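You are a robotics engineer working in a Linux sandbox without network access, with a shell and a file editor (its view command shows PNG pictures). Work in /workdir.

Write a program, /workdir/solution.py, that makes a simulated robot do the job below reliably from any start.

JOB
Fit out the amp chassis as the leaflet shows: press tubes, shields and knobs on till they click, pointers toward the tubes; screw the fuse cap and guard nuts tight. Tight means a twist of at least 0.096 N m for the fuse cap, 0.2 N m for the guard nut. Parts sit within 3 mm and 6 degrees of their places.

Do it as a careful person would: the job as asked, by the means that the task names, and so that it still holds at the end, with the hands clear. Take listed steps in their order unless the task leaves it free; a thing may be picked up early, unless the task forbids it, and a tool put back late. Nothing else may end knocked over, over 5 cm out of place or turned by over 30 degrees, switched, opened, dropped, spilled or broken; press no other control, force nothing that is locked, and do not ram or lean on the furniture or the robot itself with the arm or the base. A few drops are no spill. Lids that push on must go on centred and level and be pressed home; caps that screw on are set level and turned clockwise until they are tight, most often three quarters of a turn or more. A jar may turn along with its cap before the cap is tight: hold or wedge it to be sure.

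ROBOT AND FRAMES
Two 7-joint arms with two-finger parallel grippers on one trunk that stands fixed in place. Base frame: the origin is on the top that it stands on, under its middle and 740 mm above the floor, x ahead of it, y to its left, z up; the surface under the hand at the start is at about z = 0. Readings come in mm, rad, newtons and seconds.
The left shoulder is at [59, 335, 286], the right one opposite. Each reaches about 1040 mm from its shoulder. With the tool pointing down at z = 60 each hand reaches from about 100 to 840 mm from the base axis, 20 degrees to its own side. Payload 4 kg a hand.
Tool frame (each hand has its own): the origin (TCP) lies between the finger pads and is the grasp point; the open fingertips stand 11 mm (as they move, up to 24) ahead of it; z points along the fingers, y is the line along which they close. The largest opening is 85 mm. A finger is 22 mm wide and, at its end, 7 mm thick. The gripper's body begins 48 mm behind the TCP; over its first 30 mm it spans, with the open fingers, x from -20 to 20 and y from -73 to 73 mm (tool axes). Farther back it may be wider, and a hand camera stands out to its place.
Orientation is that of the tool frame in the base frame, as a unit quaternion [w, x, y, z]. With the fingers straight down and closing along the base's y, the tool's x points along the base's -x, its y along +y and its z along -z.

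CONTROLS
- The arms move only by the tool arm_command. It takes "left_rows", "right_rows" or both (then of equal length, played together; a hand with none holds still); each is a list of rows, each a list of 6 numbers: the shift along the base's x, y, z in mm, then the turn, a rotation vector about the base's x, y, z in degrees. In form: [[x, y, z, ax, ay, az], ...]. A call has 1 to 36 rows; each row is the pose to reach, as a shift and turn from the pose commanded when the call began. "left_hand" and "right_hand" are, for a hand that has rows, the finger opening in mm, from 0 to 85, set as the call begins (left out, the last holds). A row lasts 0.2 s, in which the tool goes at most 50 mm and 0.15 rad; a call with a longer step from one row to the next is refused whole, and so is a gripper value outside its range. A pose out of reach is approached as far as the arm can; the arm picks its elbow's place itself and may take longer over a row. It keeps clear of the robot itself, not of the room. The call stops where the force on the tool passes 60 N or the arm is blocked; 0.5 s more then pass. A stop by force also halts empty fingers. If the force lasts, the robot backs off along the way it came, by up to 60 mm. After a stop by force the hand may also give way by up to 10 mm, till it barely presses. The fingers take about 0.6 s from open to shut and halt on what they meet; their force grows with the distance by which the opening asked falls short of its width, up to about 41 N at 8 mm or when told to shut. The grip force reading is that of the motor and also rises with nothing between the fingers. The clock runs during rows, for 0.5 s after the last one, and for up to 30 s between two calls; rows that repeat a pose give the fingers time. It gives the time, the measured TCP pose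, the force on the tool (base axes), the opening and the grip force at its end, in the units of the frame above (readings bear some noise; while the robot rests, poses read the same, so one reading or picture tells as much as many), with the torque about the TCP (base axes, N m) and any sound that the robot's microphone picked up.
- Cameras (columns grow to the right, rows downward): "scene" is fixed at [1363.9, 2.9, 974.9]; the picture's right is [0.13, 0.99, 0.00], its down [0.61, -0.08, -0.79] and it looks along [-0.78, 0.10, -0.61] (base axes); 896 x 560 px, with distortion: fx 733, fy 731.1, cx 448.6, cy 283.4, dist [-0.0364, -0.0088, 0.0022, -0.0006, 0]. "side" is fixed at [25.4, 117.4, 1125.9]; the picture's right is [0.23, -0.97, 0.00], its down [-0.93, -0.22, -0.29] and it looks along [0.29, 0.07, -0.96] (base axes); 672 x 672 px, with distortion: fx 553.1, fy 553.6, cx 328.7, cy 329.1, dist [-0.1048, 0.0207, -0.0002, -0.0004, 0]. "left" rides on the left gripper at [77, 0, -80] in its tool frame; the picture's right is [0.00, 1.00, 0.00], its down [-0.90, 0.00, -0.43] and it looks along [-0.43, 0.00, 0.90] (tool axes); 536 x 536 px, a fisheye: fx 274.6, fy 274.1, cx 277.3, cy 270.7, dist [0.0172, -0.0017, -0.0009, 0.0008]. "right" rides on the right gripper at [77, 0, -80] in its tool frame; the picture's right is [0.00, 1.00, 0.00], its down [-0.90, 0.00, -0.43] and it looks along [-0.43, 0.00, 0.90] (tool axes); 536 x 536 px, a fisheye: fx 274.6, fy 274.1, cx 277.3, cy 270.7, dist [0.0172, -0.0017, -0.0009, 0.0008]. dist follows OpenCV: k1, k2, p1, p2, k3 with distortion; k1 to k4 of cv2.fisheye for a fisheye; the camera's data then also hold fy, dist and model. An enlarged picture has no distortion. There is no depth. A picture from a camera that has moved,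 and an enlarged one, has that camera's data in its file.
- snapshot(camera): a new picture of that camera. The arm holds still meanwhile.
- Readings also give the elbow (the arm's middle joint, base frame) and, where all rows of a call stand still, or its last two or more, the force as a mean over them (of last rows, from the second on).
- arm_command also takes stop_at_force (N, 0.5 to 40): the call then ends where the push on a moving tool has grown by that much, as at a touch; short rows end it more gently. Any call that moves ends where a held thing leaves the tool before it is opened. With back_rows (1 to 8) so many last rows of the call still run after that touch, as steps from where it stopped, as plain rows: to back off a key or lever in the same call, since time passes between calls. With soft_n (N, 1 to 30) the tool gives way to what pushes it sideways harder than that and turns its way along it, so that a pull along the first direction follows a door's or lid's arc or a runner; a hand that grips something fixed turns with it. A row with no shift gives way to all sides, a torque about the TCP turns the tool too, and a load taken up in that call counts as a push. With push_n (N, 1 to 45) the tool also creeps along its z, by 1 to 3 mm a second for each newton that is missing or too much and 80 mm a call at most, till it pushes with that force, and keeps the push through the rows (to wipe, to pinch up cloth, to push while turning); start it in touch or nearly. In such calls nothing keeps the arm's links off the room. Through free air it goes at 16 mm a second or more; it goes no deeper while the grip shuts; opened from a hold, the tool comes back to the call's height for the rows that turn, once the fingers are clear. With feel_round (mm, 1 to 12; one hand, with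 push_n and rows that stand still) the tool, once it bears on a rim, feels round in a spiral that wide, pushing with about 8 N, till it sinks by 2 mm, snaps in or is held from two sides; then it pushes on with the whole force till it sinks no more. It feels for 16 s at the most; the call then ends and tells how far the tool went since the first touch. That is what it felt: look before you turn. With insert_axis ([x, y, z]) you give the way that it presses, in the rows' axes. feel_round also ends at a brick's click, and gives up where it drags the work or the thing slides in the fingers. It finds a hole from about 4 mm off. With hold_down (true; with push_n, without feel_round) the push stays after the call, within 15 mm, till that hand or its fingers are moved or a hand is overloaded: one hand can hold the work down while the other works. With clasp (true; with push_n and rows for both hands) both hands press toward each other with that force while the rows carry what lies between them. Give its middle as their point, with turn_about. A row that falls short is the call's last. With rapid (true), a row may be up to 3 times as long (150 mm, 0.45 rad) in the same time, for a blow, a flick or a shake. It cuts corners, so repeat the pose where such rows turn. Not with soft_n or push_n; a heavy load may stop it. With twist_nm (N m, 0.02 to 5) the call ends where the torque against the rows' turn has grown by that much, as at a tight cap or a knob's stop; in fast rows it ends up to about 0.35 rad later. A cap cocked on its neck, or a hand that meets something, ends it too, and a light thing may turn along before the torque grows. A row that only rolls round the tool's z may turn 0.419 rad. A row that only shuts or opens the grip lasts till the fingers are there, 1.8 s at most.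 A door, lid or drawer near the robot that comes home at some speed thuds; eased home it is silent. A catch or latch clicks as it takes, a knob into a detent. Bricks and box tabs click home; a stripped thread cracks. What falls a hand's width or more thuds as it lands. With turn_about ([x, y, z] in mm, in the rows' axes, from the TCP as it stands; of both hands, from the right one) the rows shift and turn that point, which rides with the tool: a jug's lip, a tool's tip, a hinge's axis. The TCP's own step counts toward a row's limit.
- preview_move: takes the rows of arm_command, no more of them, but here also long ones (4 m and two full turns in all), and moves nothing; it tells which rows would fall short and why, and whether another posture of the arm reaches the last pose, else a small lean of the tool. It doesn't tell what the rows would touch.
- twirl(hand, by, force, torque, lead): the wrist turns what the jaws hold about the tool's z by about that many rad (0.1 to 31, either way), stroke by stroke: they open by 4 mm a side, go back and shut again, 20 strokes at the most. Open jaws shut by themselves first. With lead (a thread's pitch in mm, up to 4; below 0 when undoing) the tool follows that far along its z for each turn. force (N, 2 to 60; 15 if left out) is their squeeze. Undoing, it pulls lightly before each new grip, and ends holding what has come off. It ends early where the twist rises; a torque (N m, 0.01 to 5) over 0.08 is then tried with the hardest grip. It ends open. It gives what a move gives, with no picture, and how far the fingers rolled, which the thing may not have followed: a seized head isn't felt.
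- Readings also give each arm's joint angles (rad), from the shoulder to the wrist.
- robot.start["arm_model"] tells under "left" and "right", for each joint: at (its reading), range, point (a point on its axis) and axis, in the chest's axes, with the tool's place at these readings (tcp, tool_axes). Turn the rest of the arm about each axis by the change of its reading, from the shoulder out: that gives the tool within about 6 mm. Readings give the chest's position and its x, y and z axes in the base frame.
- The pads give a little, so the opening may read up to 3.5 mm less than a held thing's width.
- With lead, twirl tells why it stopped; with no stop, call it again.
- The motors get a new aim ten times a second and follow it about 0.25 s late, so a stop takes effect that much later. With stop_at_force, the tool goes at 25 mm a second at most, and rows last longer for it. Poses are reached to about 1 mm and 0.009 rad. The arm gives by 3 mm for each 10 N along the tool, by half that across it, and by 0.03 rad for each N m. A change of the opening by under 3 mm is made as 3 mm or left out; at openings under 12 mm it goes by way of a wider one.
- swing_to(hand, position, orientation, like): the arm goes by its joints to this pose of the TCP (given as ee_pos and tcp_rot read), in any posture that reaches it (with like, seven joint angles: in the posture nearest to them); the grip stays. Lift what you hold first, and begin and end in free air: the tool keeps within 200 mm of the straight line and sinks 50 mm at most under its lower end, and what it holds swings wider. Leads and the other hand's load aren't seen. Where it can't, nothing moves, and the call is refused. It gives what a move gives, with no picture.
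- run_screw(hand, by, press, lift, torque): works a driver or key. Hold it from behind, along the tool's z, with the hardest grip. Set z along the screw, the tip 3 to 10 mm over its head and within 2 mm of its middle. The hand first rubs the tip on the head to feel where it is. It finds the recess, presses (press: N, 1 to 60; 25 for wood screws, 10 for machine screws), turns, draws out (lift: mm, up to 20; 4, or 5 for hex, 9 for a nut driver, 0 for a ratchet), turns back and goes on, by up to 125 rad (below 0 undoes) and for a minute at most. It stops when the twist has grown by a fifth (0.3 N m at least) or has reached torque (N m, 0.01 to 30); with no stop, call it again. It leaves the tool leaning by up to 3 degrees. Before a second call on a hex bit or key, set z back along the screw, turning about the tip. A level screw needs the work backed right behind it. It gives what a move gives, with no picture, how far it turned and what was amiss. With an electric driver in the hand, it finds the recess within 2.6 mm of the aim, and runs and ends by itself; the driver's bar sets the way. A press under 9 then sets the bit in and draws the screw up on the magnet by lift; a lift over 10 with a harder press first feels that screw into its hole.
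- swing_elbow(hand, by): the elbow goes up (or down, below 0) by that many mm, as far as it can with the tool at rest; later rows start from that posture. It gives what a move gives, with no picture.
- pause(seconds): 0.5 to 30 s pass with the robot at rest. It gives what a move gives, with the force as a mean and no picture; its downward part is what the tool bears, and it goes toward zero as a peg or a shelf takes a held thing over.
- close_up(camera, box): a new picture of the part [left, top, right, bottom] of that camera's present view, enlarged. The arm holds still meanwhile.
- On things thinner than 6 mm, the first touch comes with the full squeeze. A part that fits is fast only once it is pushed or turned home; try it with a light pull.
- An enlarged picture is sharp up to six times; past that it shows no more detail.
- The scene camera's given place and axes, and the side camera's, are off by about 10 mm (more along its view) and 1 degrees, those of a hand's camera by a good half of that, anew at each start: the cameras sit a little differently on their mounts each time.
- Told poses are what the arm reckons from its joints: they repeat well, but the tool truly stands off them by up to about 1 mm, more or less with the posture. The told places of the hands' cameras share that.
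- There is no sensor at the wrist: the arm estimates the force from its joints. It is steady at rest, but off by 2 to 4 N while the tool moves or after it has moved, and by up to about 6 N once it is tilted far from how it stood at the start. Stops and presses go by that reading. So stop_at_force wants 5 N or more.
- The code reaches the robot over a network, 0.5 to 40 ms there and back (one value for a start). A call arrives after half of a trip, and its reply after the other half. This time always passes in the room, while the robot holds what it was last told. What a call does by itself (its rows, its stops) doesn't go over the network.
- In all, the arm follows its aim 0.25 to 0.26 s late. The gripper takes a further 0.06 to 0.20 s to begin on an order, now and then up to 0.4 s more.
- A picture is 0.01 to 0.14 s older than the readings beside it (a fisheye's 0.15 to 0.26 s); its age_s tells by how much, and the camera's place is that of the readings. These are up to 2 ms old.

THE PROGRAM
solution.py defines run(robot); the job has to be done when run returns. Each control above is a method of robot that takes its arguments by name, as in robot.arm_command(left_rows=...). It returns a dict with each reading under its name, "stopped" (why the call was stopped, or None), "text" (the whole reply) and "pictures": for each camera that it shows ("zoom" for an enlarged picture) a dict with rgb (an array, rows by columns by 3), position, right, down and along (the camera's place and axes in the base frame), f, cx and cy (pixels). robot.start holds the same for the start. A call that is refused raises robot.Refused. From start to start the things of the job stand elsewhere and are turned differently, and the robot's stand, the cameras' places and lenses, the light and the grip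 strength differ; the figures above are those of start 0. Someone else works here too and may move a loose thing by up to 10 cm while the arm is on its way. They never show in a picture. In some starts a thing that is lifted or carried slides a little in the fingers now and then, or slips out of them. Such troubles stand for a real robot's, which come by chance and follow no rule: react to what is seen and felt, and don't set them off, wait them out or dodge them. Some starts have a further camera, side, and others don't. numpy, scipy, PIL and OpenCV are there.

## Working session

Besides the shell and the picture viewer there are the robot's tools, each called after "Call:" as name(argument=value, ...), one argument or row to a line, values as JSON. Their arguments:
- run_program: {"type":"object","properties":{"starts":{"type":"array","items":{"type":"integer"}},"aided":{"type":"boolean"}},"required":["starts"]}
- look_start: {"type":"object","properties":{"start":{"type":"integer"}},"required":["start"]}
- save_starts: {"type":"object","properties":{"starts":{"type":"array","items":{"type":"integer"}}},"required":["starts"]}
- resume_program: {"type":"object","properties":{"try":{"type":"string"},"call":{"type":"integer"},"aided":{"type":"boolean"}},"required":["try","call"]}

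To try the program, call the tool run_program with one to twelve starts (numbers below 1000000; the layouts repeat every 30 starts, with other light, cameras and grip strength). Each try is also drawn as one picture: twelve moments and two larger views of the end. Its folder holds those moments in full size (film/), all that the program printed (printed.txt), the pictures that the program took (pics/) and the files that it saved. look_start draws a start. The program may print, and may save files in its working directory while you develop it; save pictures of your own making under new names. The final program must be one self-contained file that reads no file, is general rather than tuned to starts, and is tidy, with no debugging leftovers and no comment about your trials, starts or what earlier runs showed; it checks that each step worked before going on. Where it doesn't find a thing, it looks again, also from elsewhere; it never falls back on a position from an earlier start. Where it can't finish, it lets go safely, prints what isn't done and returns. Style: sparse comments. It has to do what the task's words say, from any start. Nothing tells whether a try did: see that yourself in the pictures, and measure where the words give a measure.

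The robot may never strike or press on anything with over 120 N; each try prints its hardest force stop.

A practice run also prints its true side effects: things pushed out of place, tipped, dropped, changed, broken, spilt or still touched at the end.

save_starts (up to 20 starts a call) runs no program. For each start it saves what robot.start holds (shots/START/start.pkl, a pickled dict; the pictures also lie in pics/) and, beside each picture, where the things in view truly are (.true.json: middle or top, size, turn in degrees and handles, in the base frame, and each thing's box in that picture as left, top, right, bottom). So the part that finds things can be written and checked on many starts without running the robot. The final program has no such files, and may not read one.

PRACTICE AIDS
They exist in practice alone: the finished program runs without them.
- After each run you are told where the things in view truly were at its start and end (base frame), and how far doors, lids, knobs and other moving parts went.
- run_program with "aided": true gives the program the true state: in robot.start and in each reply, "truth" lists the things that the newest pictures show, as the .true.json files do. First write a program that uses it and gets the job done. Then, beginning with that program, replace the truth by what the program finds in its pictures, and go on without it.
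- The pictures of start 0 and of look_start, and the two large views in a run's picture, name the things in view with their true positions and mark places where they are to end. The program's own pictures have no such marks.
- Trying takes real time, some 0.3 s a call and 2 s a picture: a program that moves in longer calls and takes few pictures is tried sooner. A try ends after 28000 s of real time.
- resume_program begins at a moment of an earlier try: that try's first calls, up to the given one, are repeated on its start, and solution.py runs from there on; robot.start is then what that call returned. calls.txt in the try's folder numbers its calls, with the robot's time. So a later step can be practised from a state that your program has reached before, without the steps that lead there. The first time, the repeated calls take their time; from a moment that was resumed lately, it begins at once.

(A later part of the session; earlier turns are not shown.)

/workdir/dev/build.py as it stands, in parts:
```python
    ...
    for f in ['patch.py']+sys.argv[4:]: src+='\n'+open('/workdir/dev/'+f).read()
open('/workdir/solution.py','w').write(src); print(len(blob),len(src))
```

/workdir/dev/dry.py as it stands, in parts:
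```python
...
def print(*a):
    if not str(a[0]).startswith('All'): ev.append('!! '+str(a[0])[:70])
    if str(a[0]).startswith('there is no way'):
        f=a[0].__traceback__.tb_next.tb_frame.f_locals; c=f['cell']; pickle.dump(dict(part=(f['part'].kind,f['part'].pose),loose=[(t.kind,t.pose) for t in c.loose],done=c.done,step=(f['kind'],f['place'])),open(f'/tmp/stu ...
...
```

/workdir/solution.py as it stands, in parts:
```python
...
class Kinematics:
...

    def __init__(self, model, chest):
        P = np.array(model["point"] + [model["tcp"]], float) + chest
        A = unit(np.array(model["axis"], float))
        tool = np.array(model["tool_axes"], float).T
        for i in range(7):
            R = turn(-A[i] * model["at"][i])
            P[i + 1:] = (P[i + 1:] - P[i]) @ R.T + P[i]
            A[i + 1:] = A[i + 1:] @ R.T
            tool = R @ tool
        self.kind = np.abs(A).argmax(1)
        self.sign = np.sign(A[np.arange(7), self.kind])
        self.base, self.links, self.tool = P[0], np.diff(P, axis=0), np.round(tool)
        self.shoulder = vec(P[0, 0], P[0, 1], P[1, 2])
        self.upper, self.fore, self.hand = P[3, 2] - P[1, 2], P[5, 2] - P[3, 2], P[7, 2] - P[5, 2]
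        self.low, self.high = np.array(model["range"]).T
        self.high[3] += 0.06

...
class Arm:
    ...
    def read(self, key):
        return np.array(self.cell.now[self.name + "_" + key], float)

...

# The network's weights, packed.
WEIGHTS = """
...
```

View /workdir/view/g1122.png

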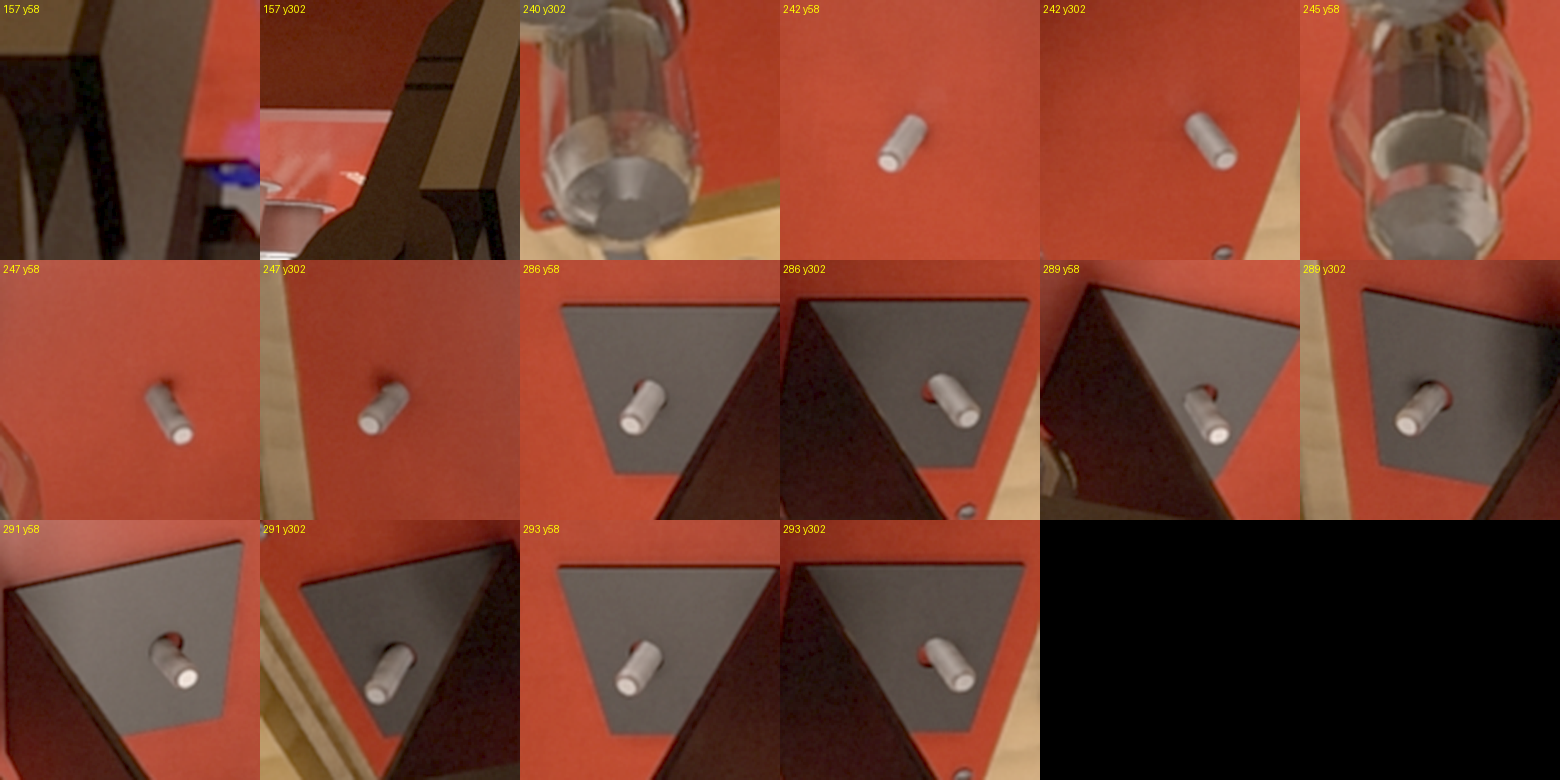

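```bash
cd /workdir; cmp solution.py runs/032_start1111/solution.py && echo "same file as tested"; python3 - <<'E'
import ast,re,collections
s=open('solution.py').read(); code=s[:s.index("# The network's weights, packed.")]; t=ast.parse(s)
print('imports:',[ast.unparse(n) for n in t.body if isinstance(n,(ast.Import,ast.ImportFrom))])
print('file/debug words:',re.findall(r'\bopen\(|pickle|imwrite|\.save\(|truth|aided|TODO|\btrial|debug|np\.load',code))
words=collections.Counter(re.findall(r'\w+',code))
names=[n.name for n in ast.walk(t) if isinstance(n,(ast.FunctionDef,ast.ClassDef))]+[x.id for n in t.body if isinstance(n,ast.Assign) for y in n.targets for x in ast.walk(y) if isinstance(x,ast.Name)]
print('unused:',[n for n in names if words[n]<2 and n not in('run','WEIGHTS','__init__')])
print('prints:',re.findall(r'print\(.*',code)); print('longest line',max(map(len,s.split('\n'))))
print('\n'.join(l.strip() for l in code.split('\n') if l.strip().startswith('#') and '-----' not in l))
E
```

```text
same file as tested
imports: ['import base64', 'import collections', 'import contextlib', 'import functools', 'import io', 'import itertools', 'import lzma', 'import re', 'import cv2', 'import numpy as np', 'from scipy.spatial.transform import Rotation', 'from scipy.special import expit']
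file/debug words: []
unused: []
prints: ['print(trouble)', 'print(trouble)', 'print("Not done: " + ", ".join(missing) if missing else "All parts are fitted.")']
longest line 139
# A part's frame has its origin in its foot and z toward its top; a knob points along x.
# The leaflet's frame has z out of its face and x up the sheet.
# What the network outlines of each thing: its layer, and points whose hull is the outline.
# A small U-Net that marks, for each layer, the pixels inside that layer's outlines.
# Each step has a kind (fold down, residual, up, plain, output), a kernel size and a number of channels.
# An outline may come out a little too wide or too narrow all round.
# How a part rests: its lean, and the height of its middle over what it rests on.
# In the leaflet's order: places on the chassis, then heights of the part's foot: when it is home, where it rests before
# it is pressed or screwed, where it may catch on a ledge, and from where it is lowered; last, the tool's greatest slant.
# Where the pads may close: lowest and highest point along the axis, width, cost, and turns about the axis.
# A hold is a part's pose in the tool frame.
# A part that has tumbled turns into line as the pads close on it.
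# A squat part rights itself when it is let go at a lean.
# The lowest edge of the fingertips bears on the part.
# A fuse that lies flat is so thin that the pads have to touch the ground.
# A nut that is upside down goes too deep.
```

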